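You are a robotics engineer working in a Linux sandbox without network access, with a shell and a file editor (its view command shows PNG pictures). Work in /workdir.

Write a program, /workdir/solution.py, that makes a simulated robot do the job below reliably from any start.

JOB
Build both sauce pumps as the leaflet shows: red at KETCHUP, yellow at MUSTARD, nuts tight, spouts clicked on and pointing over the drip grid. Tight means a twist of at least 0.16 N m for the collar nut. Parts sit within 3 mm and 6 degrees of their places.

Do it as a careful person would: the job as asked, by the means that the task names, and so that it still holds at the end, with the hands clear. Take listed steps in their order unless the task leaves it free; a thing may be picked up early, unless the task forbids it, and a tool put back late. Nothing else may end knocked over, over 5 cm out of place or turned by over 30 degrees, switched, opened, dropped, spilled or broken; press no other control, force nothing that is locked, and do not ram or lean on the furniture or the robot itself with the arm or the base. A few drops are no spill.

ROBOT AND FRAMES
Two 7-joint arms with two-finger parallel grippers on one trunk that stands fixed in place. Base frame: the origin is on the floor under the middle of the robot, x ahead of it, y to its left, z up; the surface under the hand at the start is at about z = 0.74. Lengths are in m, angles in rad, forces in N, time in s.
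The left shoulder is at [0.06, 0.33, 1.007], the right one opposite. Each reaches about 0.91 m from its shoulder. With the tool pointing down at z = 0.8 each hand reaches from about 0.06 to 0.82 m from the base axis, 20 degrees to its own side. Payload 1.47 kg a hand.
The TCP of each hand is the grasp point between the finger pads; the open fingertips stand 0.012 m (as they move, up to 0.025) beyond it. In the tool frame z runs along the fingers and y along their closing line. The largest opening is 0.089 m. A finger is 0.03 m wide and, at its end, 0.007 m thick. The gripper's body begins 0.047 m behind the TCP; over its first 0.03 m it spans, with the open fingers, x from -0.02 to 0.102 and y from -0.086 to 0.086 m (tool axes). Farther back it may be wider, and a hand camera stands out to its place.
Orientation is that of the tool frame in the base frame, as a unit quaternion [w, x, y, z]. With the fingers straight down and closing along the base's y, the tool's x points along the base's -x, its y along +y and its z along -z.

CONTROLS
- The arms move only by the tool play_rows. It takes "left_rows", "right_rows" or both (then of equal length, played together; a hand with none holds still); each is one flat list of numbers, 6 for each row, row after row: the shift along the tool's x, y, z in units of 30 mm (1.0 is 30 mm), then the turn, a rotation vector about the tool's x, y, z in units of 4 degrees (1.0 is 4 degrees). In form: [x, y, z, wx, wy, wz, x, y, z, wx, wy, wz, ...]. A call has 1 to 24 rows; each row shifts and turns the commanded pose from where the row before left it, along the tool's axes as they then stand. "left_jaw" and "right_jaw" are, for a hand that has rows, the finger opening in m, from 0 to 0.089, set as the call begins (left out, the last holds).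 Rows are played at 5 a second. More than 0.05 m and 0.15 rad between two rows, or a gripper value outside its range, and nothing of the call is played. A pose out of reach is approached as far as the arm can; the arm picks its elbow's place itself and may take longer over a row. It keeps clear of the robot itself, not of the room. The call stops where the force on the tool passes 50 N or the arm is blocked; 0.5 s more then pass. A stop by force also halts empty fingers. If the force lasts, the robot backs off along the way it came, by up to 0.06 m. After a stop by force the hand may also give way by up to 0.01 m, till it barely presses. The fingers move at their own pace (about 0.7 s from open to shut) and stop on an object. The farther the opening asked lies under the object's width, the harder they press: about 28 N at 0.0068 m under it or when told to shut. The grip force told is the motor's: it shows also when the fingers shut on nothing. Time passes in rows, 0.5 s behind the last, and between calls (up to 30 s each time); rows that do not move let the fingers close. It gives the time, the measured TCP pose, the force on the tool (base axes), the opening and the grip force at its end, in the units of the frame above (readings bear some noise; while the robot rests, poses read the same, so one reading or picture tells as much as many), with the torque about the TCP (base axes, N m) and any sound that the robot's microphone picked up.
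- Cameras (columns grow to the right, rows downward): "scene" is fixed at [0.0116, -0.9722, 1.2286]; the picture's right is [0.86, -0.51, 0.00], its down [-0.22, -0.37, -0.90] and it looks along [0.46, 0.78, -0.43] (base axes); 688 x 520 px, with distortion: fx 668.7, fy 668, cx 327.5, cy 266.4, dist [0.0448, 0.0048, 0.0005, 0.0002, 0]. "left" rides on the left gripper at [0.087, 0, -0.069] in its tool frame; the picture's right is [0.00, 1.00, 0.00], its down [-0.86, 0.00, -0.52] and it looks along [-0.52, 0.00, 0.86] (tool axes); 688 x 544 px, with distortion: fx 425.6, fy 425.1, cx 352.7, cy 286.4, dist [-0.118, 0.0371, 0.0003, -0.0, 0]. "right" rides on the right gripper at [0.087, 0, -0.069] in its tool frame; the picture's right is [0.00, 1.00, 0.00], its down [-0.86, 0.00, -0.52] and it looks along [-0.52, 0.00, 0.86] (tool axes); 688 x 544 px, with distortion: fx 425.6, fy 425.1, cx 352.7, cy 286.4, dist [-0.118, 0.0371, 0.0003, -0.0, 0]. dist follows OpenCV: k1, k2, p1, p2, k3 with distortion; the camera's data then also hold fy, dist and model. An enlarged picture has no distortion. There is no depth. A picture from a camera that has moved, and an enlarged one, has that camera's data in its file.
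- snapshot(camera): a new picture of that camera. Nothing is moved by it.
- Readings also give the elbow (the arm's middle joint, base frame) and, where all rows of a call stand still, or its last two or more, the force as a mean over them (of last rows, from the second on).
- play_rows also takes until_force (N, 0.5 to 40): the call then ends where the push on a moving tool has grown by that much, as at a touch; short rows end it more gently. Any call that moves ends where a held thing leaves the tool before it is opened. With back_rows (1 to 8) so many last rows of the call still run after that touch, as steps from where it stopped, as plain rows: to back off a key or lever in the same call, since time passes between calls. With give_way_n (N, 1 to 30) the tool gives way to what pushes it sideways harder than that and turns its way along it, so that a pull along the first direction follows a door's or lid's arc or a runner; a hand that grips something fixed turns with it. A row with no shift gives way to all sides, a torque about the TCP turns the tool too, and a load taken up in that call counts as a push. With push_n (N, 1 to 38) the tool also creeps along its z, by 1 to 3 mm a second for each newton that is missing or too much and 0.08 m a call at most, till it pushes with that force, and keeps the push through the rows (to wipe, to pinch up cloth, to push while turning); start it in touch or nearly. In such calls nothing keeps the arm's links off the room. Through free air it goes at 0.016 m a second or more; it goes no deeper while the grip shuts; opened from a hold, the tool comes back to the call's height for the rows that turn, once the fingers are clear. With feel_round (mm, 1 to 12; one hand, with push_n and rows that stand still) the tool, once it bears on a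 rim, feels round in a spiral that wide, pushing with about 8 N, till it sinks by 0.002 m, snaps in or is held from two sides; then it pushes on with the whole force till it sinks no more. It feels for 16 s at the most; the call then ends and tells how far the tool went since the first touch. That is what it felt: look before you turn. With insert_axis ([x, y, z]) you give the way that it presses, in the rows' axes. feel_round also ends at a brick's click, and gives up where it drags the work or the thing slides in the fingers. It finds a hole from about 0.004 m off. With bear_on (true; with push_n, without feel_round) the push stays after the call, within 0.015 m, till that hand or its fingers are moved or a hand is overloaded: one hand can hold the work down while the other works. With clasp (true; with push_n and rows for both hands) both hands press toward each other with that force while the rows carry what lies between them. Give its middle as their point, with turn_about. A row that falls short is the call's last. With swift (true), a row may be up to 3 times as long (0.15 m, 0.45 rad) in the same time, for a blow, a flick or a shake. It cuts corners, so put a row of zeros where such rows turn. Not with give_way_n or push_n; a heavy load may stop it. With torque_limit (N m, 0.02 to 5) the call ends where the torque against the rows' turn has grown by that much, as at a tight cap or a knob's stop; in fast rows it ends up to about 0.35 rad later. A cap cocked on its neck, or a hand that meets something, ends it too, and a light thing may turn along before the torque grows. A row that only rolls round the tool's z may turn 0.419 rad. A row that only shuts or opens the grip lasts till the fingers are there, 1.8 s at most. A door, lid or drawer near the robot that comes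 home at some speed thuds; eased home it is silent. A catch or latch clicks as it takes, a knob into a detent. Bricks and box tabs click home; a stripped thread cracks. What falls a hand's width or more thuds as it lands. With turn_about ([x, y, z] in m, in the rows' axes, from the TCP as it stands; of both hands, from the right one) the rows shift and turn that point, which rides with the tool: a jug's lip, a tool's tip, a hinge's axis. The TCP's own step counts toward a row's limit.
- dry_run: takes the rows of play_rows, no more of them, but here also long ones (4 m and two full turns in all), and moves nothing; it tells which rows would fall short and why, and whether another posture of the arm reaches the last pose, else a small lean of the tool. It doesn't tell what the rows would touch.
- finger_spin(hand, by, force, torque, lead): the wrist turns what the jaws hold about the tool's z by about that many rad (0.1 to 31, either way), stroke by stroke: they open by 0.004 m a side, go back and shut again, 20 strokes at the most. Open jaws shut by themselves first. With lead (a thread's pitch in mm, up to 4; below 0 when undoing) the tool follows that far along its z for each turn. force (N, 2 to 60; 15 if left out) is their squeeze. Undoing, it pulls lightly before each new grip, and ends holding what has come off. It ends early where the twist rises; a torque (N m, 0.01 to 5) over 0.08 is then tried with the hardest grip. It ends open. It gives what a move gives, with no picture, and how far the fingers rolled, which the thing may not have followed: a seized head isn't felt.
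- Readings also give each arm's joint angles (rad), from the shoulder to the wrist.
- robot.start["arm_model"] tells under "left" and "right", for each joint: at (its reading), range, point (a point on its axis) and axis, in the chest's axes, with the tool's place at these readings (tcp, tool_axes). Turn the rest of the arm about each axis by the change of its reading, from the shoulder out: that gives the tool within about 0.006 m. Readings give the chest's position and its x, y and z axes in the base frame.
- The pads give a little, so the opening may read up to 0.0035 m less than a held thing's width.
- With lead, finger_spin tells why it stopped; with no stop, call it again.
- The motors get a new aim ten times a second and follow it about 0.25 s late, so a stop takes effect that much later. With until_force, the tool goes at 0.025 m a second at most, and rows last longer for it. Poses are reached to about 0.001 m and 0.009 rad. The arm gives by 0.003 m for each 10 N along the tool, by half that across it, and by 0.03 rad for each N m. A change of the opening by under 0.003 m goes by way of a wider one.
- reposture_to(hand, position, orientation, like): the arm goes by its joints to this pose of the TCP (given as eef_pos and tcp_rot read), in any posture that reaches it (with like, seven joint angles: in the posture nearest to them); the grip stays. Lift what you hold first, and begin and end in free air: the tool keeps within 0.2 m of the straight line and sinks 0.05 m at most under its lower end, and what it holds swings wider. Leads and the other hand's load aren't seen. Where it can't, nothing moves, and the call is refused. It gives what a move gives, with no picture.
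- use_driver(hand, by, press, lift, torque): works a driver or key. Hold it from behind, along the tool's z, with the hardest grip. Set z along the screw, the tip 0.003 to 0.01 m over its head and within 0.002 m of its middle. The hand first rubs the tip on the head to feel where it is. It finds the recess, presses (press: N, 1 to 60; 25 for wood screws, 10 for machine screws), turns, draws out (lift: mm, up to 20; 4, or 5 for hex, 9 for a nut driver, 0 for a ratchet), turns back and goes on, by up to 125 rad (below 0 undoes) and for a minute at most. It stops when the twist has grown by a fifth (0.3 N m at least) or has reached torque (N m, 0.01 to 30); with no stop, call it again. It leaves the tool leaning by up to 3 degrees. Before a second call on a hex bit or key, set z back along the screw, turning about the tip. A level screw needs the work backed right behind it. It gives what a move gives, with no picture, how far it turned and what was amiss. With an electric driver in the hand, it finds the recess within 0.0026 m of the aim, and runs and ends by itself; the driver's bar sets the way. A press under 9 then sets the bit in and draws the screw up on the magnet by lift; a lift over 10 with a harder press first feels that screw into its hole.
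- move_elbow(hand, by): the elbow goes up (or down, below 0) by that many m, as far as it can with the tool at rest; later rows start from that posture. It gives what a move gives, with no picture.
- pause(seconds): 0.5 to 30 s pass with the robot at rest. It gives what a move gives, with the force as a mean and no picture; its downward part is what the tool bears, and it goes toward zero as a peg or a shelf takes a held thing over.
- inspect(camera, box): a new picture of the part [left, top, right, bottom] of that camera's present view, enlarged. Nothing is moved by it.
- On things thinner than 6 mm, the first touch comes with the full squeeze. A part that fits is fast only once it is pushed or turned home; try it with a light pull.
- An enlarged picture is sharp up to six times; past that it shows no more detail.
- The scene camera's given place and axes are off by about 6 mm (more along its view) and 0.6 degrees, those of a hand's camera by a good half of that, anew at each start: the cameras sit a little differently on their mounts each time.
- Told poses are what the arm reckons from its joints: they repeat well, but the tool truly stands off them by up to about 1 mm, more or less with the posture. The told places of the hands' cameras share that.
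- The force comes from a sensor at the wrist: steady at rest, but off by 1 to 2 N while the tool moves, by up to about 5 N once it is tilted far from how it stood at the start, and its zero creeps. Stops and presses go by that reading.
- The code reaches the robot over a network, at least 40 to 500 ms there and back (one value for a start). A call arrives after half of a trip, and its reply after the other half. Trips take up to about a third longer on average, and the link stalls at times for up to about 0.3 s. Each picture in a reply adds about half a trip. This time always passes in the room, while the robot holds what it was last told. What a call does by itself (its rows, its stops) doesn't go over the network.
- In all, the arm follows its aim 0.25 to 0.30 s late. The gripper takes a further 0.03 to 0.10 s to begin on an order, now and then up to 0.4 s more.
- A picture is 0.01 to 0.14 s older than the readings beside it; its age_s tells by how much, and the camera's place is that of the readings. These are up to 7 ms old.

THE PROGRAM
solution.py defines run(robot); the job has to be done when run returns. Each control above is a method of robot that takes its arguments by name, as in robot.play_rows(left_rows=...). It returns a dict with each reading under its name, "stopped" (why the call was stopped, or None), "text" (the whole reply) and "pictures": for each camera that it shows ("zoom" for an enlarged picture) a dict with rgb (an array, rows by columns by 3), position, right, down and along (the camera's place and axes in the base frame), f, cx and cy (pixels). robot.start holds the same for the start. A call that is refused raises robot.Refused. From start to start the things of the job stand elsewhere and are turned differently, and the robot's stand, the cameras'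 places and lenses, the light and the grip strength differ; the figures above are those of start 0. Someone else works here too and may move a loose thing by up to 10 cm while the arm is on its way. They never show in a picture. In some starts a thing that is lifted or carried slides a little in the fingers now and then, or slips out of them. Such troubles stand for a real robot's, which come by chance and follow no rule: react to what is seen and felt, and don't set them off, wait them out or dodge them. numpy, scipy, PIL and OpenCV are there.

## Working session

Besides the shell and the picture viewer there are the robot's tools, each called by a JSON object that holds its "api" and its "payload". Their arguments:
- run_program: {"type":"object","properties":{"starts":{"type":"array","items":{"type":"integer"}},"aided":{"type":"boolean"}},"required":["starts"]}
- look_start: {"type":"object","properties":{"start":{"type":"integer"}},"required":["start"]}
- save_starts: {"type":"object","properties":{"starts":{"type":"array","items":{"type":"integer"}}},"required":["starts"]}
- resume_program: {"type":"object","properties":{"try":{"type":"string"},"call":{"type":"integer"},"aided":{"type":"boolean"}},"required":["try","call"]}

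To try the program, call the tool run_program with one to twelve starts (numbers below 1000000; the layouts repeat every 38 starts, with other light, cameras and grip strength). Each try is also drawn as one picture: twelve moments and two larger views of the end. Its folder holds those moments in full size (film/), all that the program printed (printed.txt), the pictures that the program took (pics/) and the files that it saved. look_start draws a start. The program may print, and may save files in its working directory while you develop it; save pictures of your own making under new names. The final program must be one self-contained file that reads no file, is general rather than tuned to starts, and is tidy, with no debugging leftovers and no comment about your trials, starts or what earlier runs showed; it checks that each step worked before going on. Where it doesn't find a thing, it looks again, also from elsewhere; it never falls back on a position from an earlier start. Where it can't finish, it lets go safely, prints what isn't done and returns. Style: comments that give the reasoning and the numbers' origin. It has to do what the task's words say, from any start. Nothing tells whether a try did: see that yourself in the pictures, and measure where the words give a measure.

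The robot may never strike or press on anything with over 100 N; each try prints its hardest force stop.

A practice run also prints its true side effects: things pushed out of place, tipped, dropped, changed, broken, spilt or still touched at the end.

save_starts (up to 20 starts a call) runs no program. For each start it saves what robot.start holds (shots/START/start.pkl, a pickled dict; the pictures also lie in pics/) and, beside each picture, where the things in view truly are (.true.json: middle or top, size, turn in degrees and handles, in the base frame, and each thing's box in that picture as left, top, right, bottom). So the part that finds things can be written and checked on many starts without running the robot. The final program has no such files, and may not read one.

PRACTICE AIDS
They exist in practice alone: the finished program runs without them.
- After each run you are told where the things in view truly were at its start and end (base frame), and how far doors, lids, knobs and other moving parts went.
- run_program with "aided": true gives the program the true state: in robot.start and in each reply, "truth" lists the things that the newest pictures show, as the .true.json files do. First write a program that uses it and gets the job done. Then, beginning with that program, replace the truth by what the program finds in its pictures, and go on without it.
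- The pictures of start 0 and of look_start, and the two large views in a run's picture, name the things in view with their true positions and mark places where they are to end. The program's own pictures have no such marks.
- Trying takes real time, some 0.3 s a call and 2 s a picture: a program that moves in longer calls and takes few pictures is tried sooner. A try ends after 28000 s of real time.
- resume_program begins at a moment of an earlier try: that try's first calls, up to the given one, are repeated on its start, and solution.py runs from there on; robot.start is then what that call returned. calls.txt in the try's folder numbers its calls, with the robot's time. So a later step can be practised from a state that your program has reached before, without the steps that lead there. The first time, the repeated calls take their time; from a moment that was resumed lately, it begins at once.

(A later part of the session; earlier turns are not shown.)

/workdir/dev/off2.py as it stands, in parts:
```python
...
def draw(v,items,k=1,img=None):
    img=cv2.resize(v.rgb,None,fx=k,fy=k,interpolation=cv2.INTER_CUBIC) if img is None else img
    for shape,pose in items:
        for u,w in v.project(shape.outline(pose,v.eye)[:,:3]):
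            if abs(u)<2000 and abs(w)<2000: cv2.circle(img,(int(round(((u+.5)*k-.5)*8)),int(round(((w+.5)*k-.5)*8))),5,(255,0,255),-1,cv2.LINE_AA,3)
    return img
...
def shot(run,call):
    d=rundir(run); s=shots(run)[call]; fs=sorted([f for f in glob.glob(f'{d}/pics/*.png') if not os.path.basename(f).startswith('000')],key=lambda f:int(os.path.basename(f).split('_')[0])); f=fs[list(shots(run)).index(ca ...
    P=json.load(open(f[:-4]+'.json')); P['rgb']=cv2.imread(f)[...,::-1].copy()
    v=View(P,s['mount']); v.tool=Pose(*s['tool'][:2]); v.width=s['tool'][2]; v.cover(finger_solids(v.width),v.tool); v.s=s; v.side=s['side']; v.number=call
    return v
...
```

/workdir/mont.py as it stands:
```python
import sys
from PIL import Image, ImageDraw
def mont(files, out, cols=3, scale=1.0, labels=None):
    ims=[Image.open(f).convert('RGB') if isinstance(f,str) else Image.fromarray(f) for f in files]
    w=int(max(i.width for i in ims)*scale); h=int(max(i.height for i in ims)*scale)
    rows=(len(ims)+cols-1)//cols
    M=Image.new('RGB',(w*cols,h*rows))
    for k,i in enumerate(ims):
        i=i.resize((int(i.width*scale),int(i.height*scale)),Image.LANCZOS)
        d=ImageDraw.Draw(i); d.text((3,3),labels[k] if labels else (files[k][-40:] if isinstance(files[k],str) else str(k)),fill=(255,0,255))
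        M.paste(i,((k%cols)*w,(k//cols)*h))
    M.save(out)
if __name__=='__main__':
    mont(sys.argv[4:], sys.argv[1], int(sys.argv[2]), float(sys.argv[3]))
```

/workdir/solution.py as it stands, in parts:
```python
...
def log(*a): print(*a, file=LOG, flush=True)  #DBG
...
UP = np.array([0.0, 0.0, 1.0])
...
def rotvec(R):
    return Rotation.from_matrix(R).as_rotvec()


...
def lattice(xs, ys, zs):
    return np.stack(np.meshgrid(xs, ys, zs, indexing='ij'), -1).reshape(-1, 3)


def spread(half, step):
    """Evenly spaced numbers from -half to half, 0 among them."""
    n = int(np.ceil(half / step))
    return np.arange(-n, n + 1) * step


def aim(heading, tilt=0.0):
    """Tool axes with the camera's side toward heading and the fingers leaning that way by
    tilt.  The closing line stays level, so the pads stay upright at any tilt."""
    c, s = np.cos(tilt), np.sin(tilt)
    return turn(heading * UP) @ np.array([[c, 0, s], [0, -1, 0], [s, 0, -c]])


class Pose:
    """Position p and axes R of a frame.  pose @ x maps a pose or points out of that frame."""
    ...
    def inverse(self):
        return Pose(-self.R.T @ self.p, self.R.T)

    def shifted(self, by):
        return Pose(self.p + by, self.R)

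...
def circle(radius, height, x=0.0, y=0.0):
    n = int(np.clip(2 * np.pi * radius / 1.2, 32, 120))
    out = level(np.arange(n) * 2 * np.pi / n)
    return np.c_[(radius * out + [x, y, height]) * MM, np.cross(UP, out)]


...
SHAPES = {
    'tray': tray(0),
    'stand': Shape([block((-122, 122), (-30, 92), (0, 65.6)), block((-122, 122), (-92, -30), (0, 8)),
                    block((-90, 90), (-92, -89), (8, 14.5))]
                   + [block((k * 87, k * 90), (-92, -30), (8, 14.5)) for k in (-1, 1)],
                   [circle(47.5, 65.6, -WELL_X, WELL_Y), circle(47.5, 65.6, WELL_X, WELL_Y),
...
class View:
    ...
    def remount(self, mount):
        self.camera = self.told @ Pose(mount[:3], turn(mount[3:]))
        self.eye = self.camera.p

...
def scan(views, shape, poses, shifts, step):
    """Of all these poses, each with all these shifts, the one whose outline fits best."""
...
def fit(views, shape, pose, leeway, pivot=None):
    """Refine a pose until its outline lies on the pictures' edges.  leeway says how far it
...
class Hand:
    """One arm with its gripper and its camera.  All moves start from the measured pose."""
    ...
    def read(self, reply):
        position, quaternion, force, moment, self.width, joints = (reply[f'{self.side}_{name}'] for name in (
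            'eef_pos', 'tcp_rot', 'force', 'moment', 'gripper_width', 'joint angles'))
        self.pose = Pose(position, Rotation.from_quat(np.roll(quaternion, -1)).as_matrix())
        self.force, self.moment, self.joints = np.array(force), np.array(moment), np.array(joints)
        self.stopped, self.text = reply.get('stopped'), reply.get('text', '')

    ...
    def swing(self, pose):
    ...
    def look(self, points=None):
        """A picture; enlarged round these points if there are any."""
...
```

```bash
cd /workdir; cat > dev/e17.py <<'EOF'
def run(robot):
    h=Hand(robot,'right'); L=Pose([0.625,-0.375,0.744]); P=Pose([0.61,-0.375,0.87],aim(0.0)); h.swing(P.shifted(0.1*UP)); h.swing(P); C=[P]
    shape=SHAPES['lid']; est=[L]
    def pic(name):
        v=h.look(L@circle(30,22)[:,:3]); told=v.told@h.camera_seat.inverse(); out=[]
        for k,tool in enumerate((told,C[0])):
            if k: v.told=tool@h.camera_seat; v.remount(np.zeros(6))
            p=scan([v],shape,[L],lattice(spread(.008,.0003),spread(.008,.0003),[0]),.0003)
            p,q=fit([v],shape,p,[.01,.01,0,0,0,0]); out.append(((p.p-L.p)[:2]*1e3).round(2))
        log(name,'read-cmd',((h.pose.p-C[0].p)*1e3).round(1),'told-cmd',((told.p-C[0].p)*1e3).round(1),(rotvec(told.R@C[0].R.T)*1e3).round(1),'lid by told',out[0],'by cmd',out[1],q.round(2))
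    def play(name,poses,still=1,**o):
        steps=[a.inverse()@b for a,b in zip(C+poses,poses)]
        rows=[np.r_[s.p/0.03,rotvec(s.R)/np.radians(4)] for s in steps]+[np.zeros(6)]*still
        r=robot.play_rows(right_rows=np.ravel(rows).tolist(),**o); h.read(r)
        if poses: C[0]=poses[-1]
        pic(name)
    def sh(x,y,z): return C[0].shifted(np.array([x,y,z])*1e-3)
    pic('swing')
    for i in range(6): play('x.3',[sh(0.3,0,0)])
    for i in range(4): play('ud',[sh(0,0,20),sh(0,0,0)])
    for i in range(3): play('side',[sh(20,20,0),sh(0,0,0)]); play('side2',[sh(-20,-20,0),sh(0,0,0)])
    for i in range(3): h.swing(P.shifted([0.05*i,0.1,0.15])); h.swing(C[0]); pic('swing')
EOF
cat src/*.py dev/e17.py > solution.py
```

```text
(no output)
```

{"api": "run_program", "payload": {"starts": [9], "aided": true}}

```text
start 9: the program ran to its end; ended at 84 s after 84 calls; force stops 0; side effects: none; picture: runs/026_start9/film.png
truly, at the start (base frame, m): sauce pump stand middle [0.457, -0.138, 0.773], turned -152.0 degrees; drip grid middle [0.398, -0.435, 0.753], turned -90.0 degrees; red sauce jar middle [0.61, 0.21, 0.794], turned -91.0 degrees; pump lid middle [0.608, 0.09, 0.755], turned -91.0 degrees; pump cylinder middle [0.515, 0.236, 0.8], turned -91.0 degrees; valve ball middle [0.666, -0.043, 0.748], turned -94.0 degrees; return spring middle [0.359, 0.258, 0.771], turned 36.0 degrees; red-tipped plunger middle [0.514, 0.178, 0.794], turned -91.0 degrees; portion ring middle [0.548, 0.37, 0.747], turned 14.0 degrees; yellow sauce jar middle [0.625, -0.495, 0.794], turned -90.0 degrees; pump lid middle [0.625, -0.375, 0.755], turned -90.0 degrees; pump cylinder middle [0.737, -0.39, 0.796], turned 98.0 degrees; valve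 ball middle [0.442, -0.587, 0.748], turned -138.0 degrees; return spring middle [0.728, -0.151, 0.767], turned -10.0 degrees; yellow-tipped plunger middle [0.53, -0.462, 0.794], turned -90.0 degrees; portion ring middle [0.72, -0.282, 0.747], turned -97.0 degrees
truly, at the end (base frame, m): sauce pump stand middle [0.457, -0.138, 0.773], turned -152.0 degrees; drip grid middle [0.398, -0.435, 0.753], turned -90.0 degrees; red sauce jar middle [0.61, 0.21, 0.794], turned -91.0 degrees; pump lid middle [0.608, 0.09, 0.755], turned -91.0 degrees; pump cylinder middle [0.515, 0.236, 0.8], turned -91.0 degrees; valve ball middle [0.666, -0.043, 0.748], turned -94.0 degrees; return spring middle [0.359, 0.258, 0.771], turned 36.0 degrees; red-tipped plunger middle [0.514, 0.178, 0.794], turned -91.0 degrees; portion ring middle [0.548, 0.37, 0.747], turned 14.0 degrees; yellow sauce jar middle [0.625, -0.495, 0.794], turned -90.0 degrees; pump lid middle [0.625, -0.375, 0.755], turned -90.0 degrees; pump cylinder middle [0.737, -0.39, 0.796], turned 98.0 degrees; valve ball middle [0.442, -0.587, 0.748], turned -138.0 degrees; return spring middle [0.728, -0.151, 0.767], turned -10.0 degrees; yellow-tipped plunger middle [0.53, -0.462, 0.794], turned -90.0 degrees; portion ring middle [0.72, -0.282, 0.747], turned -97.0 degrees
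```

```bash
cd /workdir; grep -v "^    c" runs/026_start9/log.txt
```

```text
swing read-cmd [ 0.3 -0.5  0.5] told-cmd [-1.   0.9  0.4] [ 6.1  0.  -0.3] lid by told [-0.64  3.  ] by cmd [-0.22  2.65] [0.54]
x.3 read-cmd [ 0.  -0.5  0.5] told-cmd [-1.3  1.   0.4] [ 6.1  0.2 -0.3] lid by told [-0.52  3.17] by cmd [0.85 1.52] [0.53]
x.3 read-cmd [-0.3  0.4  0.3] told-cmd [-1.2  1.8  0.5] [ 6.   0.4 -0.2] lid by told [-0.57  2.97] by cmd [0.64 0.52] [0.49]
x.3 read-cmd [0.4 0.1 0.4] told-cmd [-0.6  1.6  0.5] [ 6.4  0.6 -0.4] lid by told [-0.59  3.26] by cmd [-0.61  2.12] [0.52]
x.3 read-cmd [0.1 0.1 0.4] told-cmd [-0.9  1.6  0.5] [ 6.4  0.6 -0.4] lid by told [-0.56  3.26] by cmd [-0.6  1.2] [0.5]
x.3 read-cmd [-0.2  0.   0.3] told-cmd [-1.2  1.6  0.5] [ 6.4  0.6 -0.5] lid by told [-0.63  3.25] by cmd [-0.02  2.1 ] [0.52]
x.3 read-cmd [-0.5  0.1  0.3] told-cmd [-1.5  1.6  0.5] [ 6.4  0.6 -0.4] lid by told [-0.57  3.27] by cmd [0.31 2.12] [0.52]
ud read-cmd [-0.3  0.4  0. ] told-cmd [-1.3  1.9  0.1] [ 6.4  0.5 -0.5] lid by told [-0.62  3.27] by cmd [-0.26  1.76] [0.49]
ud read-cmd [ 0.1 -0.3  0.2] told-cmd [-1.1  1.1  0.3] [ 6.4  0.5 -0.5] lid by told [-1.77  4.44] by cmd [0.85 2.02] [0.57]
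ud read-cmd [-0.1 -0.1  0.1] told-cmd [-1.3  1.3  0.3] [ 6.4  0.6 -0.5] lid by told [-0.64  3.25] by cmd [-0.21  2.32] [0.5]
ud read-cmd [0.2 0.  0.1] told-cmd [-1.   1.4  0.2] [ 6.4  0.6 -0.5] lid by told [-0.66  3.27] by cmd [0.31 1.08] [0.48]
side read-cmd [-0.2  0.1 -0.1] told-cmd [-1.5  1.4 -0.1] [ 2.5  1.7 -1.3] lid by told [-0.57  3.23] by cmd [0.11 1.26] [0.49]
side2 read-cmd [0.2 0.1 0.2] told-cmd [-1.1  1.5  0.2] [ 2.5  1.7 -0.8] lid by told [-0.55  3.26] by cmd [0.66 1.42] [0.52]
side read-cmd [ 0.5 -0.1  0. ] told-cmd [-0.5  1.3  0.1] [ 2.8  1.8 -0.8] lid by told [-0.58  2.87] by cmd [0.32 1.43] [0.48]
side2 read-cmd [-0.4 -0.2  0. ] told-cmd [-1.5  1.2  0. ] [ 2.8  1.7 -0.7] lid by told [-0.55  3.23] by cmd [0.85 1.5 ] [0.5]
side read-cmd [-0.2 -0.3 -0.1] told-cmd [-1.2  1.1  0. ] [ 2.8  1.7 -0.9] lid by told [-0.58  3.23] by cmd [0.62 1.65] [0.51]
side2 read-cmd [-0.3  0.   0.2] told-cmd [-1.3  1.4  0.3] [ 2.8  1.7 -0.7] lid by told [-0.56  3.21] by cmd [0.95 1.45] [0.53]
swing read-cmd [-0.2 -0.9 -0.5] told-cmd [-1.4  0.4 -0.3] [ 2.8  1.7 -0.4] lid by told [-0.86  2.93] by cmd [-0.23  2.14] [0.48]
swing read-cmd [ 0.4 -0.2  0.4] told-cmd [-0.5  1.2  0.4] [ 2.9  1.9 -0.8] lid by told [-0.55  2.96] by cmd [0.3  1.53] [0.54]
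swing read-cmd [-0.1 -0.2 -0.2] told-cmd [-1.   1.2 -0.1] [ 2.8  1.8 -0.9] lid by told [-0.5   3.11] by cmd [-0.25  2.98] [0.49]
```

```bash
cd /workdir; grep -h -o "the commanded pose now l.*" runs/0{10,11,12,19}*/log.txt | cut -c1-200 | sort | uniq -c | sort -rn | head -5; cat runs/024_start*/log.txt | grep "^    c" | grep -o "q7=[-0-9.]* .*" | cut -d' ' -f2- | sed 's/[-0-9.]\+/N/g' | cut -c1-150 | sort | uniq -c | sort -rn | head -12
cat > dev/t15.py <<'EOF'
exec(open('/workdir/dev/off2.py').read())
ims=[]
for r,c in (('024_start11',82),('024_start14',82),('024_start9',82),('024_start13',82)):
    v=shot(r,c); ims.append(draw(v,[(SHAPES[v.s['kind']],Pose(*v.s['pose']))]))
mont(ims,'tmp.png',2,1)
EOF
python3 dev/t15.py
```

```text
      4 the commanded pose now lies on the row's line, as far along as the tool got stopped in row 4 (right hand): the force on the tool changed by as much as was asked; the commanded pose now lies on the row
      1 the commanded pose now lies on the row's line, as far along as the tool got stops so far: 2, the hardest at 73 N stopped in row 5 (right hand): the force on the tool changed by as much as was asked; t
      1 the commanded pose now lies on the row's line, as far along as the tool got stops so far: 2, the hardest at 73 N stopped in row 4 (right hand): the force on the tool changed by as much as was asked; t
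      1 the commanded pose now lies on the row's line, as far along as the tool got stopped in row 7 (right hand): the force on the tool changed by as much as was asked; the commanded pose now lies on the row
      1 the commanded pose now lies on the row's line, as far along as the tool got stopped in row 5 (right hand): the force on the tool changed by as much as was asked; the commanded pose now lies on the row
     47 stopped in row N (right hand): the force on the tool changed by as much as was asked; the commanded pose now l
     15 the right tool went since the first touch: [N, N, N] stopped in row N (right hand): it sank and bears again, or is held from two sides; the commanded 
     14 the right tool went since the first touch: [N, N, N]
     13 stopped in row N (left hand): the force on the tool changed by as much as was asked; the commanded pose now li
     10 stopped in row N (right hand): the force on the tool changed by as much as was asked; the commanded pose now 
      9 the left tool went since the first touch: [N, N, N]
      7 stopped in row N (right hand): the held thing left the tool; the commanded pose is now the measured one
      7 heard: thud
      3 stopped in row N (left hand): the force on the tool changed by as much as was asked; the commanded pose now l
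      1 the left tool went since the first touch: [N, N, N] stopped in row N (left hand): it sank and bears again, or is held from two sides; the commanded po
      1 stopped in row N (left hand): the held thing left the tool; the commanded pose is now the measured one
```

View /workdir/tmp.png

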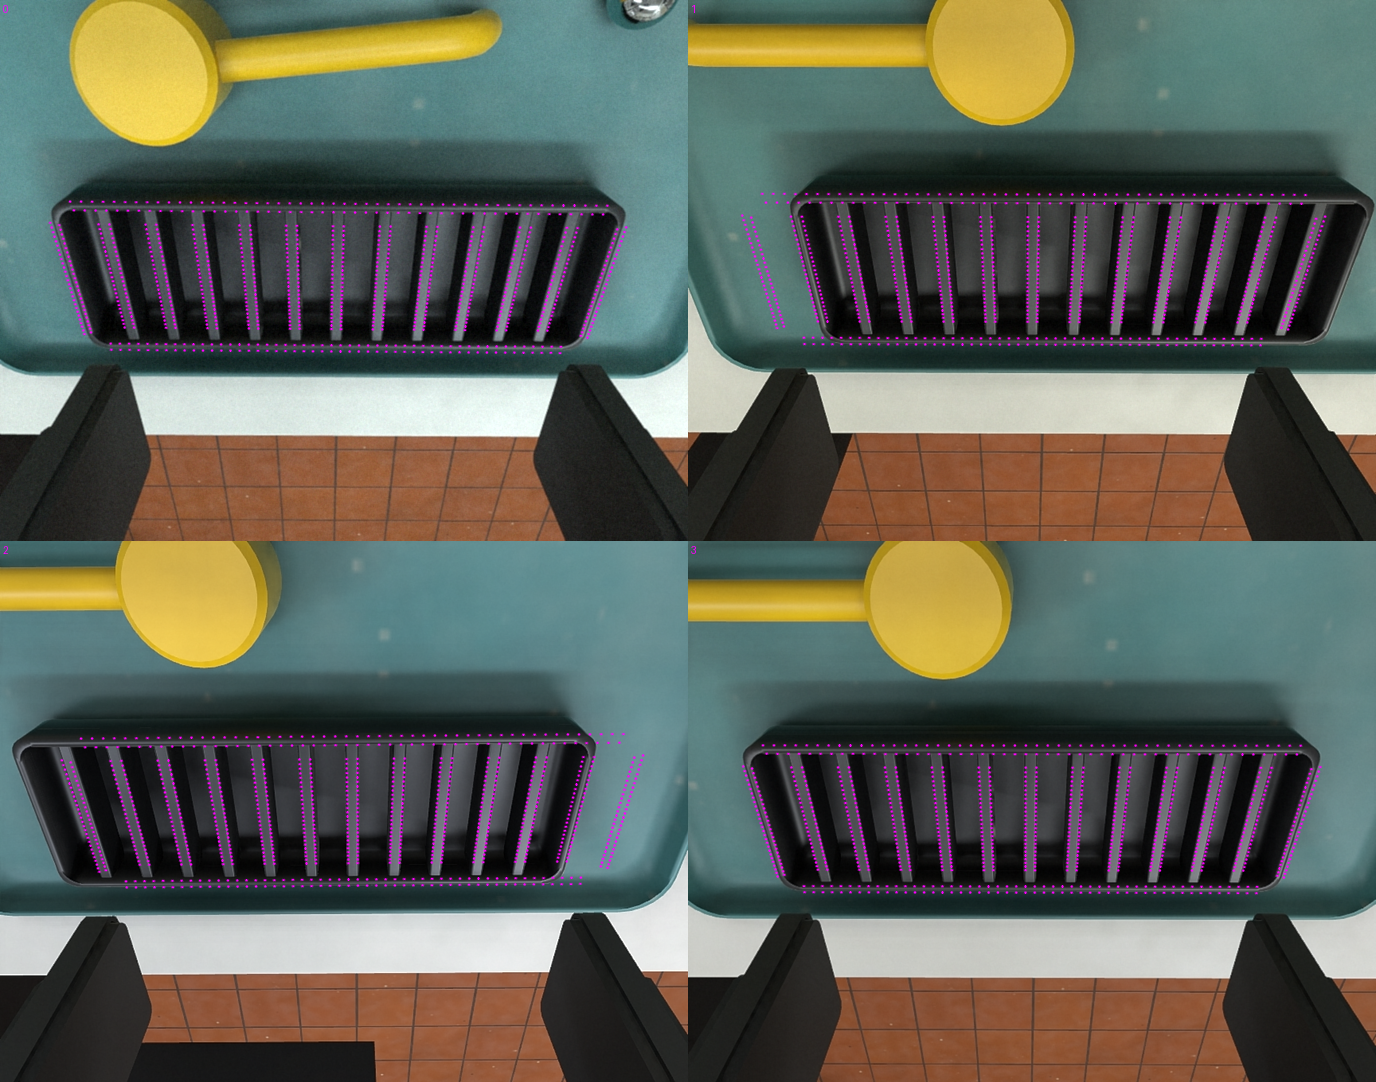

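```bash
cd /workdir; grep -h "held \(spring\|ball\)" runs/024_start{1,3,5,13,17}/log.txt | cut -c1-130 | sed 's/ grip.*turn/ turn/'; cat > dev/t15.py <<'EOF'
exec(open('/workdir/dev/off2.py').read())
ims=[]
for r,c in (('024_start1',427),('024_start1',456),('024_start13',403),('024_start5',312),('024_start5',321),('024_start17',403)):
    try: v=shot(r,c); ims.append(draw(v,[(SHAPES[v.s['kind']],Pose(*v.s['before']))]))
    except KeyError: print(r,c)
mont(ims,'tmp.png',3,0.8)
EOF
python3 dev/t15.py
```

```text
  held ball c334 share 0.60/0.60 foot [ 0.7  0.1 -0.4] turn [ 0. -0.  0.] fit TRUTH [-0.9 -0.2 -0.6] y-76 t1
  held ball c343 share 0.90/0.87 foot [ 0.9 -0.  -1. ] turn [-0. -0. -0.] fit TRUTH [-1.  -0.6 -1.2] y-64 t1
  held ball c365 share 0.68/0.68 foot [-0.1 -0.1  0.4] turn [-0.  0.  0.] fit TRUTH [-0.5 -0.5  0.4] y-139 t
  held ball c374 share 0.87/0.39 foot [ 0.3  0.2 -0.1] turn [ 0. -0. -0.] fit TRUTH [-0.5 -0.5 -0.6] y-114 t
  held spring c395 share 0.71/0.73 foot [ 0.1  0.  -0.3] turn [-0.4 -0.1  0. ] fit TRUTH [-1.9 -0.3  1.2] y1
  held spring c405 share 0.89/0.80 foot [-0.6  0.1  0.3] turn [-0.1 -0.4 -0. ] fit TRUTH [-1.2 -0.9  1.6] y1
  held spring c427 share 0.79/0.85 foot [-0.3  0.1  0.7] turn [-0.2  0.4 -0. ] fit TRUTH [ 0.4 -0.2  2.3] y1
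  held spring c437 share 0.87/0.93 foot [-1.1  0.2  1.2] turn [-0.1  0.4 -0. ] fit TRUTH [ 0.9 -0.6  2.4] y9
  held spring c456 share 0.75/0.92 foot [-17.1  -0.2   8.8] turn [ 0.1 -6.9 -0. ] fit TRUTH [ 4.3 -7.1 15
  held spring c475 share 0.87/0.87 foot [ 0.9  0.2 -1.1] turn [-0.3 -0.4 -0. ] fit TRUTH [ 4.3 -6.7 13.6] y9
  held spring c491 share 0.91/0.82 foot [-1.1  0.1  1.3] turn [ 0.  -0.1  0. ] fit TRUTH [ 2.9 -5.5 18.3] y9
  held spring c508 share 0.75/0.67 foot [-1.4  0.   1.9] turn [-0.   0.6  0. ] fit TRUTH [ 0.4 -0.8  3.5] y9
  held spring c516 share 0.94/0.79 foot [-1.2  0.   0.5] turn [ 0.4 -0.4 -0. ] fit TRUTH [-0.5 -0.1  2. ] y1
  held ball c122 share 0.42/0.29 foot [-0.1  0.2  0.2] turn [ 0.  0. -0.] fit TRUTH [-1.9  1.   0.2] y125 t1
  held ball c129 share 0.86/0.45 foot [ 0.2  0.  -0.1] turn [0. 0. 0.] fit TRUTH [-2.3  1.2 -0.8] y108 t1 de
  held spring c146 share 0.71/0.74 foot [-0.6  0.   0.3] turn [-0.3 -0.1 -0. ] fit TRUTH [0.4 0.1 2.1] y-21 
  held spring c153 share 0.78/0.87 foot [-1.  -0.   0.8] turn [ 0.2 -0.3  0. ] fit TRUTH [ 1.1 -0.1  2.1] y-
  held ball c312 share 0.30/0.50 foot [-4.  0. 12.] turn [ 0.  0. -0.] fit TRUTH [ 0.6  6.1 11.2] y64 t1 dead T
  held ball c321 share 0.48/0.89 foot [-8.5  0.3 11.1] turn [-0.  0. -0.] fit TRUTH [ 7.7 -8.1  9.7] y-69 t1
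  held ball c313 share 0.65/0.65 foot [ 0.   0.  -0.1] turn [-0.  0. -0.] fit TRUTH [-0.8  0.3 -0.1] y-109 t
  held ball c322 share 0.63/0.66 foot [ 0.3  0.1 -0.4] turn [-0.  0.  0.] fit TRUTH [-1.3 -0.3  1.3] y-14 t0
  held ball c342 share 0.72/0.78 foot [-0.9 -0.   0.7] turn [-0. -0. -0.] fit TRUTH [-0.8 -0.4  1. ] y29 t1 
  held ball c351 share 0.91/0.97 foot [-0.6 -0.2  0.4] turn [0. 0. 0.] fit TRUTH [-0.6  0.3  0.5] y48 t0 dea
  held spring c373 share 0.75/0.80 foot [-0.5  0.2  0.2] turn [-0.1 -0.5 -0. ] fit TRUTH [ 0.1 -0.4  1.7] y-
  held spring c383 share 0.94/0.88 foot [ 0.4 -0.2 -0.2] turn [0. 0. 0.] fit TRUTH [-0.9  0.7  0.7] y-102 t0
  held spring c405 share 0.80/0.82 foot [-0.6  0.3  0.2] turn [-0.1 -0.4 -0. ] fit TRUTH [0.2 0.7 1.7] y91 t
  held spring c415 share 0.98/0.92 foot [ 0.1  0.2 -0.1] turn [-0.1  0.  -0. ] fit TRUTH [0.1 0.2 1.5] y81 t
  held ball c312 share 0.50/0.51 foot [ 0.8 -0.4 -0.6] turn [-0. -0. -0.] fit TRUTH [-1.9 -1.6 -0.6] y30 t1 
  held ball c320 share 0.92/0.44 foot [-1.7 -0.   1.7] turn [0. 0. 0.] fit TRUTH [0.6 0.7 1.9] y43 t1 dead T
  held ball c342 share 0.70/0.60 foot [-0.6 -0.5  0.5] turn [0. 0. 0.] fit TRUTH [ 0.  -1.   0.6] y-76 t1 de
  held ball c351 share 1.00/1.00 foot [ 0.   0.  -0.4] turn [ 0. -0.  0.] fit TRUTH [-1.   0.  -0.1] y-77 t1
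  held spring c372 share 0.88/0.80 foot [-1.   0.3  0.9] turn [-0.3 -0.  -0. ] fit TRUTH [0.8 0.8 2.4] y178 
  held spring c382 share 0.92/0.84 foot [-0.1 -0.4 -0.2] turn [ 0.4 -0.1  0. ] fit TRUTH [-0.6 -0.6  1.3] y1
  held spring c403 share 0.73/0.88 foot [-8.   0.   6.7] turn [ 0.1 -1.8 -0. ] fit TRUTH [ 3.4  1.6 10.2] y1
  held spring c413 share 0.95/0.90 foot [ 0.1  0.2 -0. ] turn [-0.1  0.  -0. ] fit TRUTH [-0.7 -0.4  0.2] y1
024_start1 427
024_start1 456
024_start13 403
```

View /workdir/tmp.png

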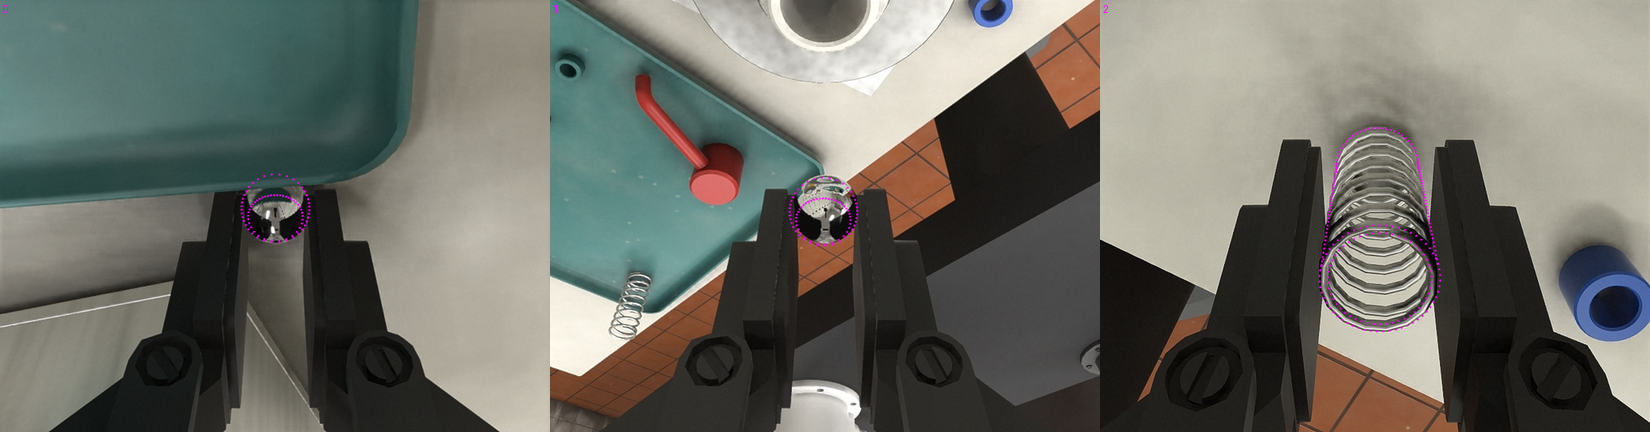

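```bash
cd /workdir; wc -l src/*.py dev/*; cat src/a_base.py src/b_shapes.py
```

```text
     134 src/a_base.py
     165 src/b_shapes.py
     186 src/c_vision.py
     105 src/d_plan.py
     219 src/e_bench.py
     185 src/f_hand.py
     152 src/g_planner.py
     214 src/h_work.py
     386 src/i_job.py
  133064 dev/avg.pkl
      68 dev/base.py
      53 dev/cal1.py
      88 dev/core0.py
       1 dev/d0_left.npy
       1 dev/d0_right.npy
      21 dev/e1.py
      14 dev/e10.py
      16 dev/e11.py
      19 dev/e12.py
      15 dev/e13.py
      13 dev/e14.py
      41 dev/e15.py
      26 dev/e16.py
      22 dev/e17.py
      21 dev/e2.py
      32 dev/e3.py
      24 dev/e4.py
      23 dev/e5.py
      33 dev/e6.py
      45 dev/e7.py
      44 dev/e8.py
      23 dev/e9.py
      21 dev/lay.py
       2 dev/lg.sh
       0 dev/log.txt
      28 dev/m1.py
       6 dev/mk.sh
      28 dev/mounts.pkl
      28 dev/mounts46.35.pkl
      29 dev/mounts46.5.pkl
       5 dev/mv.py
      17 dev/off.py
      96 dev/off2.py
       9 dev/sub.py
      18 dev/t1.py
      11 dev/t10.py
      12 dev/t11.py
      13 dev/t12.py
       8 dev/t13.py
      36 dev/t14.py
       6 dev/t15.py
      16 dev/t16.py
      16 dev/t2.py
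      13 dev/t3.py
      22 dev/t4.py
      19 dev/t5.py
      30 dev/t6.py
      15 dev/t7.py
      28 dev/t8.py
      12 dev/t9.py
      24 dev/tools.py
     201 dev/vis0.py
      86 dev/x0.py
  136308 total
"""Builds the two sauce pumps in the leaflet's order.

The hand cameras survey the table and are calibrated on a jar.  Every part is then
measured from close by, gripped where the hand has room, measured again in the fingers
and lowered onto its measured seat under a force guard.  A last look checks the seat.
Lengths are in metres, save in the tables of shapes and grips, which are in millimetres.
"""
from collections import namedtuple
from copy import copy
from itertools import product

import cv2
import numpy as np
from scipy.fft import fft2, ifft2
from scipy.ndimage import gaussian_filter1d
from scipy.optimize import least_squares
from scipy.spatial.transform import Rotation
import pickle, time, traceback  #DBG
LOG = open('log.txt', 'w')  #DBG
np.set_printoptions(precision=4, suppress=True, linewidth=220)  #DBG
def log(*a): print(*a, file=LOG, flush=True)  #DBG
CALLS, TRUTH, SHOTS, T0 = [0], [], [], time.time()  #DBG
def trace(H, control, arguments, r):  #DBG
    CALLS[0] += 1  #DBG
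    if 'truth' in r: TRUTH[:] = r['truth']  #DBG
    more = [l[:110] for l in r['text'].split('\n') if l and not l.startswith(('left_', 'right_', 'chest', 't:')) and 'joints allow' not in l and 'picture' not in l]  #DBG
    opts = {k: (len(v) // 6 if k.endswith('rows') else np.round(v, 4).tolist()) for k, v in arguments.items() if k not in ('hand', 'position', 'orientation', 'like', 'camera', 'box', 'seconds', 'insert_axis')}  #DBG
    if control not in ('pause', 'snapshot', 'inspect') or more: log(f"    c{CALLS[0]} {r['t']:.1f} {H.side[0]} {control[:4]}", ' '.join(f"{k.split('_')[-1]}={v}" for k, v in opts.items()), H.pose, f'w{H.width*1e3:.1f} f', H.force.round(1), f'mz{H.moment[2]:.2f} q3={H.joints[2]:.1f} q7={H.joints[6]:.1f}', *more)  #DBG
def keep(H, view, picture):  #DBG
    view.number = CALLS[0]; SHOTS.append(dict(call=CALLS[0], side=H.side, mount=H.mount.copy(), tool=(H.pose.p, H.pose.R, H.width), truth=list(TRUTH)))  #DBG
    pickle.dump(SHOTS, open('shots.pkl', 'wb'))  #DBG
def note(**k):  #DBG
    SHOTS[-1].update({a: (b.p, b.R) if isinstance(b, Pose) else b for a, b in k.items()}); pickle.dump(SHOTS, open('shots.pkl', 'wb'))  #DBG
def versus(thing, pose=None):  #DBG
    pose = pose or thing.pose; c = pose @ ((thing.shape.corners.min(0) + thing.shape.corners.max(0)) / 2)  #DBG
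    T = [t for t in TRUTH if {'lid': 'pump lid', 'ring': 'portion'}.get(thing.kind, thing.kind) in t['name']]  #DBG
    if not T: return ''  #DBG
    t = min(T, key=lambda t: np.linalg.norm(t['centre'] - c))  #DBG
    return f"TRUTH {((t['centre'] - c) * 1e3).round(1)} y{t['yaw']:.0f} t{t.get('tilt', 0):.0f}"  #DBG

LENIENT = True  #DBG
def truth_off(thing, pose):  #DBG
    c = pose @ ((thing.shape.corners.min(0) + thing.shape.corners.max(0)) / 2)  #DBG
    T = [t['centre'] - c for t in TRUTH if {'lid': 'pump lid', 'ring': 'portion'}.get(thing.kind, thing.kind) in t['name']]  #DBG
    return min(T, key=np.linalg.norm) if T else None  #DBG
MM = 0.001
UP = np.array([0.0, 0.0, 1.0])
TABLE = 0.740               # the table's top, from the task
TRAY_FLOOR = TABLE + 0.004  # the trays are 4 mm thick


class Setback(Exception):
    """A step did not work; the hand is free to try it again."""


# ---------------------------------------------------------------- geometry

def turn(vector):
    return cv2.Rodrigues(np.asarray(vector, float))[0]


def rotvec(R):
    return Rotation.from_matrix(R).as_rotvec()


def wrap(angle):
    return (angle + np.pi) % (2 * np.pi) - np.pi


def unit(v):
    return v / (np.linalg.norm(v, axis=-1, keepdims=True) + 1e-12)


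def level(angle):
    """The horizontal unit vector (or vectors) of a compass angle."""
    return np.stack([np.cos(angle), np.sin(angle), np.zeros_like(angle)], -1)


def compass(v):
    return np.arctan2(v[1], v[0])


def apart(a, b):
    """Distance as seen from above."""
    return np.linalg.norm((a - b)[..., :2], axis=-1)


def lattice(xs, ys, zs):
    return np.stack(np.meshgrid(xs, ys, zs, indexing='ij'), -1).reshape(-1, 3)


def spread(half, step):
    """Evenly spaced numbers from -half to half, 0 among them."""
    n = int(np.ceil(half / step))
    return np.arange(-n, n + 1) * step


def aim(heading, tilt=0.0):
    """Tool axes with the camera's side toward heading and the fingers leaning that way by
    tilt.  The closing line stays level, so the pads stay upright at any tilt."""
    c, s = np.cos(tilt), np.sin(tilt)
    return turn(heading * UP) @ np.array([[c, 0, s], [0, -1, 0], [s, 0, -c]])


class Pose:
    """Position p and axes R of a frame.  pose @ x maps a pose or points out of that frame."""

    def __init__(self, p=(0, 0, 0), R=np.eye(3)):
        self.p, self.R = np.array(p, float), R

    def __matmul__(self, other):
        if isinstance(other, Pose):
            return Pose(self @ other.p, self.R @ other.R)
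        return np.asarray(other) @ self.R.T + self.p

    def inverse(self):
        return Pose(-self.R.T @ self.p, self.R.T)

    def shifted(self, by):
        return Pose(self.p + by, self.R)

    def at_height(self, z):
        return Pose([self.p[0], self.p[1], z], self.R)

    def turned(self, vector, about):
        R = turn(vector)
        return Pose(about + R @ (self.p - about), R @ self.R)

    @property
    def yaw(self):
        return compass(self.R[:, 0])

    def __repr__(self): return f'[{self.p[0]*1e3:.1f} {self.p[1]*1e3:.1f} {self.p[2]*1e3:.1f} y{np.degrees(self.yaw):.1f} t{np.degrees(np.arccos(min(1,abs(self.R[2,2])))):.1f}]'  #DBG


# ---------------------------------------------------------------- shapes

class Solid:
    """A block, or a drum about its own z, given by its middle's pose and its half sizes."""

    def __init__(self, pose, half, is_round):
        self.pose, self.half, self.is_round = pose, np.array(half, float), is_round

    def corners(self, margin=0.0):
        a, b, c = self.half + margin
        if not self.is_round:
            return self.pose @ lattice([-a, a], [-b, b], [-c, c])
        rim = a * level(np.arange(16) * np.pi / 8)
        return self.pose @ np.r_[rim - c * UP, rim + c * UP]

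    def cloud(self):
        """Points on its surface, about 12 mm apart."""
        points = lattice(*[np.linspace(-h, h, int(h / 0.006) + 2) for h in self.half])
        points = points[(np.abs(points) >= self.half - 1e-9).any(1)]
        if self.is_round:
            points[:, :2] *= self.half[0] / np.maximum(np.hypot(points[:, :1], points[:, 1:2]), self.half[0])
        return self.pose @ points

    def hides(self, points, eye):
        """Whether the lines of sight cross the solid, shrunk so that it spares its own edges."""
        P = self.pose.inverse() @ points
        d = self.pose.inverse() @ eye - P + 1e-12
        half = self.half - 0.0005
        ends = np.sort([(-half - P) / d, (half - P) / d], axis=0)
        first, last = np.maximum(ends[0].max(1), 0), ends[1].min(1)
        if self.is_round:
            dd, pd, pp = ((u[:, :2] * v[:, :2]).sum(1) for u, v in ((d, d), (P, d), (P, P)))
            root = np.sqrt(np.maximum(pd * pd - dd * (pp - half[0] ** 2), 0))
            first, last = np.maximum(first, (-pd - root) / dd), np.minimum(last, (-pd + root) / dd)
        return first < last

    def flanks(self, eye):
        """The two lines along which a drum's side meets its background."""
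        r, _, c = self.half
        local = self.pose.inverse() @ eye
        opening = np.arccos(r / max(np.hypot(local[0], local[1]), r))
        feet = r * level(compass(local) + np.array([-opening, opening]))
        return np.concatenate([line(self.pose @ (f - c * UP) / MM, self.pose @ (f + c * UP) / MM) for f in feet])


def drum(radius, low, high, x=0.0, y=0.0):
    middle = np.array([x, y, (low + high) / 2])
    return Solid(Pose(middle * MM), np.array([radius, radius, (high - low) / 2]) * MM, True)


def block(xs, ys, zs):
    spans = np.array([xs, ys, zs]) * MM
    return Solid(Pose(spans.mean(1)), np.ptp(spans, axis=1) / 2, False)


def pipe(radius, start, end, height):
    """A drum that lies along x."""
    middle = np.array([(start + end) / 2, 0, height]) * MM
    return Solid(Pose(middle, turn([0, np.pi / 2, 0])), np.array([radius, radius, (end - start) / 2]) * MM, True)


# An edge is an array of rows [point, direction], about 1.2 mm apart on small parts.

def line(a, b):
    a, b = np.array(a) * MM, np.array(b) * MM
    n = int(np.clip(np.linalg.norm(b - a) / 0.0015, 3, 50))
    return np.c_[a + np.outer((np.arange(n) + 0.5) / n, b - a), np.tile(unit(b - a), (n, 1))]


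def circle(radius, height, x=0.0, y=0.0):
    n = int(np.clip(2 * np.pi * radius / 1.2, 32, 120))
    out = level(np.arange(n) * 2 * np.pi / n)
    return np.c_[(radius * out + [x, y, height]) * MM, np.cross(UP, out)]


def frame(xs, ys, height, corner=0.0):
    """A level rectangle, less its rounded corners."""
    (x0, x1), (y0, y1) = xs, ys
    return np.concatenate([line((x0 + corner, y, height), (x1 - corner, y, height)) for y in ys]
                          + [line((x, y0 + corner, height), (x, y1 - corner, height)) for x in xs])


class Shape:
    """A thing in its own frame: origin under the middle of its foot, z up when it stands.
    flanks are the drums whose sides show as edges; colour is what the points of skin show."""

    def __init__(self, solids, edges, flanks=(), colour=None, skin=()):
        self.solids, self.edges, self.flanks = solids, edges, flanks
        self.colour, self.skin = colour, skin
        self.corners = np.concatenate([s.corners() for s in solids])
        self.height = self.corners[:, 2].max()
        self.radius = solids[0].half[0] if solids[0].is_round else solids[0].half[:2].min()

    def visible(self, rows, eye):
        return rows[~np.any([s.hides(rows[:, :3], eye) for s in self.solids], axis=0)]

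    def outline(self, pose, eye):
        """The edges that show from the eye, in the base frame."""
        eye = pose.inverse() @ eye
        rows = self.visible(np.concatenate(self.edges + [s.flanks(eye) for s in self.flanks]), eye)
        return np.c_[pose @ rows[:, :3], rows[:, 3:] @ pose.R.T]


class MirrorBall(Shape):
    def outline(self, pose, eye):
        """Its rim is faint, as it mirrors the table; the mirrored horizon is its strong edge."""
        middle = pose @ (self.radius * UP)
        sight = unit(eye - middle)
        round_about = level(np.arange(40) * np.pi / 20)
        rim = unit(round_about - np.outer(round_about @ sight, sight))
        horizon = unit(round_about + sight)
        return np.concatenate([np.c_[middle + self.radius * n, unit(np.roll(n, -1, 0) - np.roll(n, 1, 0))]
                               for n in (rim, horizon)])


# Sizes were measured in enlarged pictures and by the gripper's opening.
WELL_X, WELL_Y, RECESS_Y = 60, 30, -59.5  # in the stand, whose front is toward its -y
SPOUT_TUBE = pipe(4.3, 15, 84, 20)


def tray(side):
    """A tray with its row of holders, which runs either way (side 1 or -1), or bare (0)."""
    holders = [(19.5, 16, 85), (15.5, 16, 28), (7.3, 16, -30), (7.6, 11, -85)] if side else []
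    rims = ([block((-130, 130), (k * 166.5, k * 170), (0, 14.5)) for k in (-1, 1)]
            + [block((k * 126.5, k * 130), (-170, 170), (0, 14.5)) for k in (-1, 1)]
            + [drum(9, 0, 14.5, x, y) for x in (-128, 128) for y in (-168, 168)])  # the rounded corners
    return Shape(rims + [drum(r, 4, h, side * x, 10) for r, h, x in holders],
                 [frame((-129.7, 129.7), (-169.2, 169.2), 14, 18)] + [circle(r, h, side * x, 10)[::3] for r, h, x in holders],
                 colour='teal', skin=[frame((-120, 120), (-160, 160), 4)])


SHAPES = {
    'tray': tray(0),
    'stand': Shape([block((-122, 122), (-30, 92), (0, 65.6)), block((-122, 122), (-92, -30), (0, 8)),
                    block((-90, 90), (-92, -89), (8, 14.5))]
                   + [block((k * 87, k * 90), (-92, -30), (8, 14.5)) for k in (-1, 1)],
                   [circle(47.5, 65.6, -WELL_X, WELL_Y), circle(47.5, 65.6, WELL_X, WELL_Y),
                    frame((-122, 122), (-30, 92), 65.6), frame((-122, 122), (-92, 92), 8),
                    frame((-87, 87), (-89, 0), 14.5), frame((-90, 90), (-92, 0), 14.5)]),
    'grid': Shape([block((-85, 85), (-27.5, 27.5), (0, 16))],
                  [frame((-84.7, 84.7), (-27.3, 27.3), 18, 6), frame((-82.3, 82.3), (-24.6, 24.6), 18, 4)]
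                  + [line((x + side, -20, 16), (x + side, 20, 16)) for x in np.arange(-5, 6) * 14 for side in (-1.6, 1.6)],
                  colour='dark', skin=[frame((-70, 70), (-15, 15), 16)]),
    'jar': Shape([drum(46.4, 0, 100)], [circle(46.45, 100), circle(43.85, 100)], [drum(46.5, 5, 98)],
                 'sauce', [circle(45.1, 100), circle(46.4, 70)]),
    'lid': Shape([drum(47.5, 7, 10), drum(22.8, 10, 22), drum(42, 0, 7)],
                 [circle(47.4, 10), circle(22.3, 22), circle(16.8, 22)], colour='pale', skin=[circle(36, 10)]),
    'cylinder': Shape([drum(21, 93, 97.7), drum(15.4, 1, 93), drum(16, 98, 110.4)],
                      [circle(15, 112), circle(13.5, 112), circle(12.5, 110.5), circle(16, 110), circle(21, 97.3),
                       circle(15.4, 1.5)], [drum(15.5, 2, 93)],
                      'pale', [circle(18.5, 98), circle(15, 50)]),
    'ball': MirrorBall([drum(8, 0, 16)], [], colour='mirror', skin=[circle(3, 16)]),
    'spring': Shape([drum(11.3, 0, 53)], [circle(11.3, 53), circle(9.7, 53), circle(11.3, 1)], [drum(11.2, 2, 52)]),
    'plunger': Shape([drum(12, 0, 14), drum(6, 14, 100)],
                     [circle(4.8, 100), circle(6, 98.6), circle(6, 88), circle(12, 14)], [drum(6, 16, 98)],
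                     'sauce', [circle(2.5, 100), circle(6, 94), circle(9.5, 14)]),
    'nut': Shape([drum(22, 0, 19)], [circle(21.5, 19), circle(7.3, 19), circle(21.9, 0.3)], colour='dark',
                 skin=[circle(14, 19), circle(22, 10)]),
    'ring': Shape([drum(11, 0, 14)], [circle(10.7, 14), circle(6.6, 14), circle(10.9, 0.3)], [drum(10.9, 1, 13)],
                  'blue', [circle(8.8, 14), circle(11, 7)]),
    'spout': Shape([drum(17, 0, 28), SPOUT_TUBE], [circle(15, 28), circle(17, 26), circle(17, 0.3)],
                   [drum(17, 1, 25), SPOUT_TUBE], 'sauce', [circle(9, 28), circle(17, 13)]),
}
```

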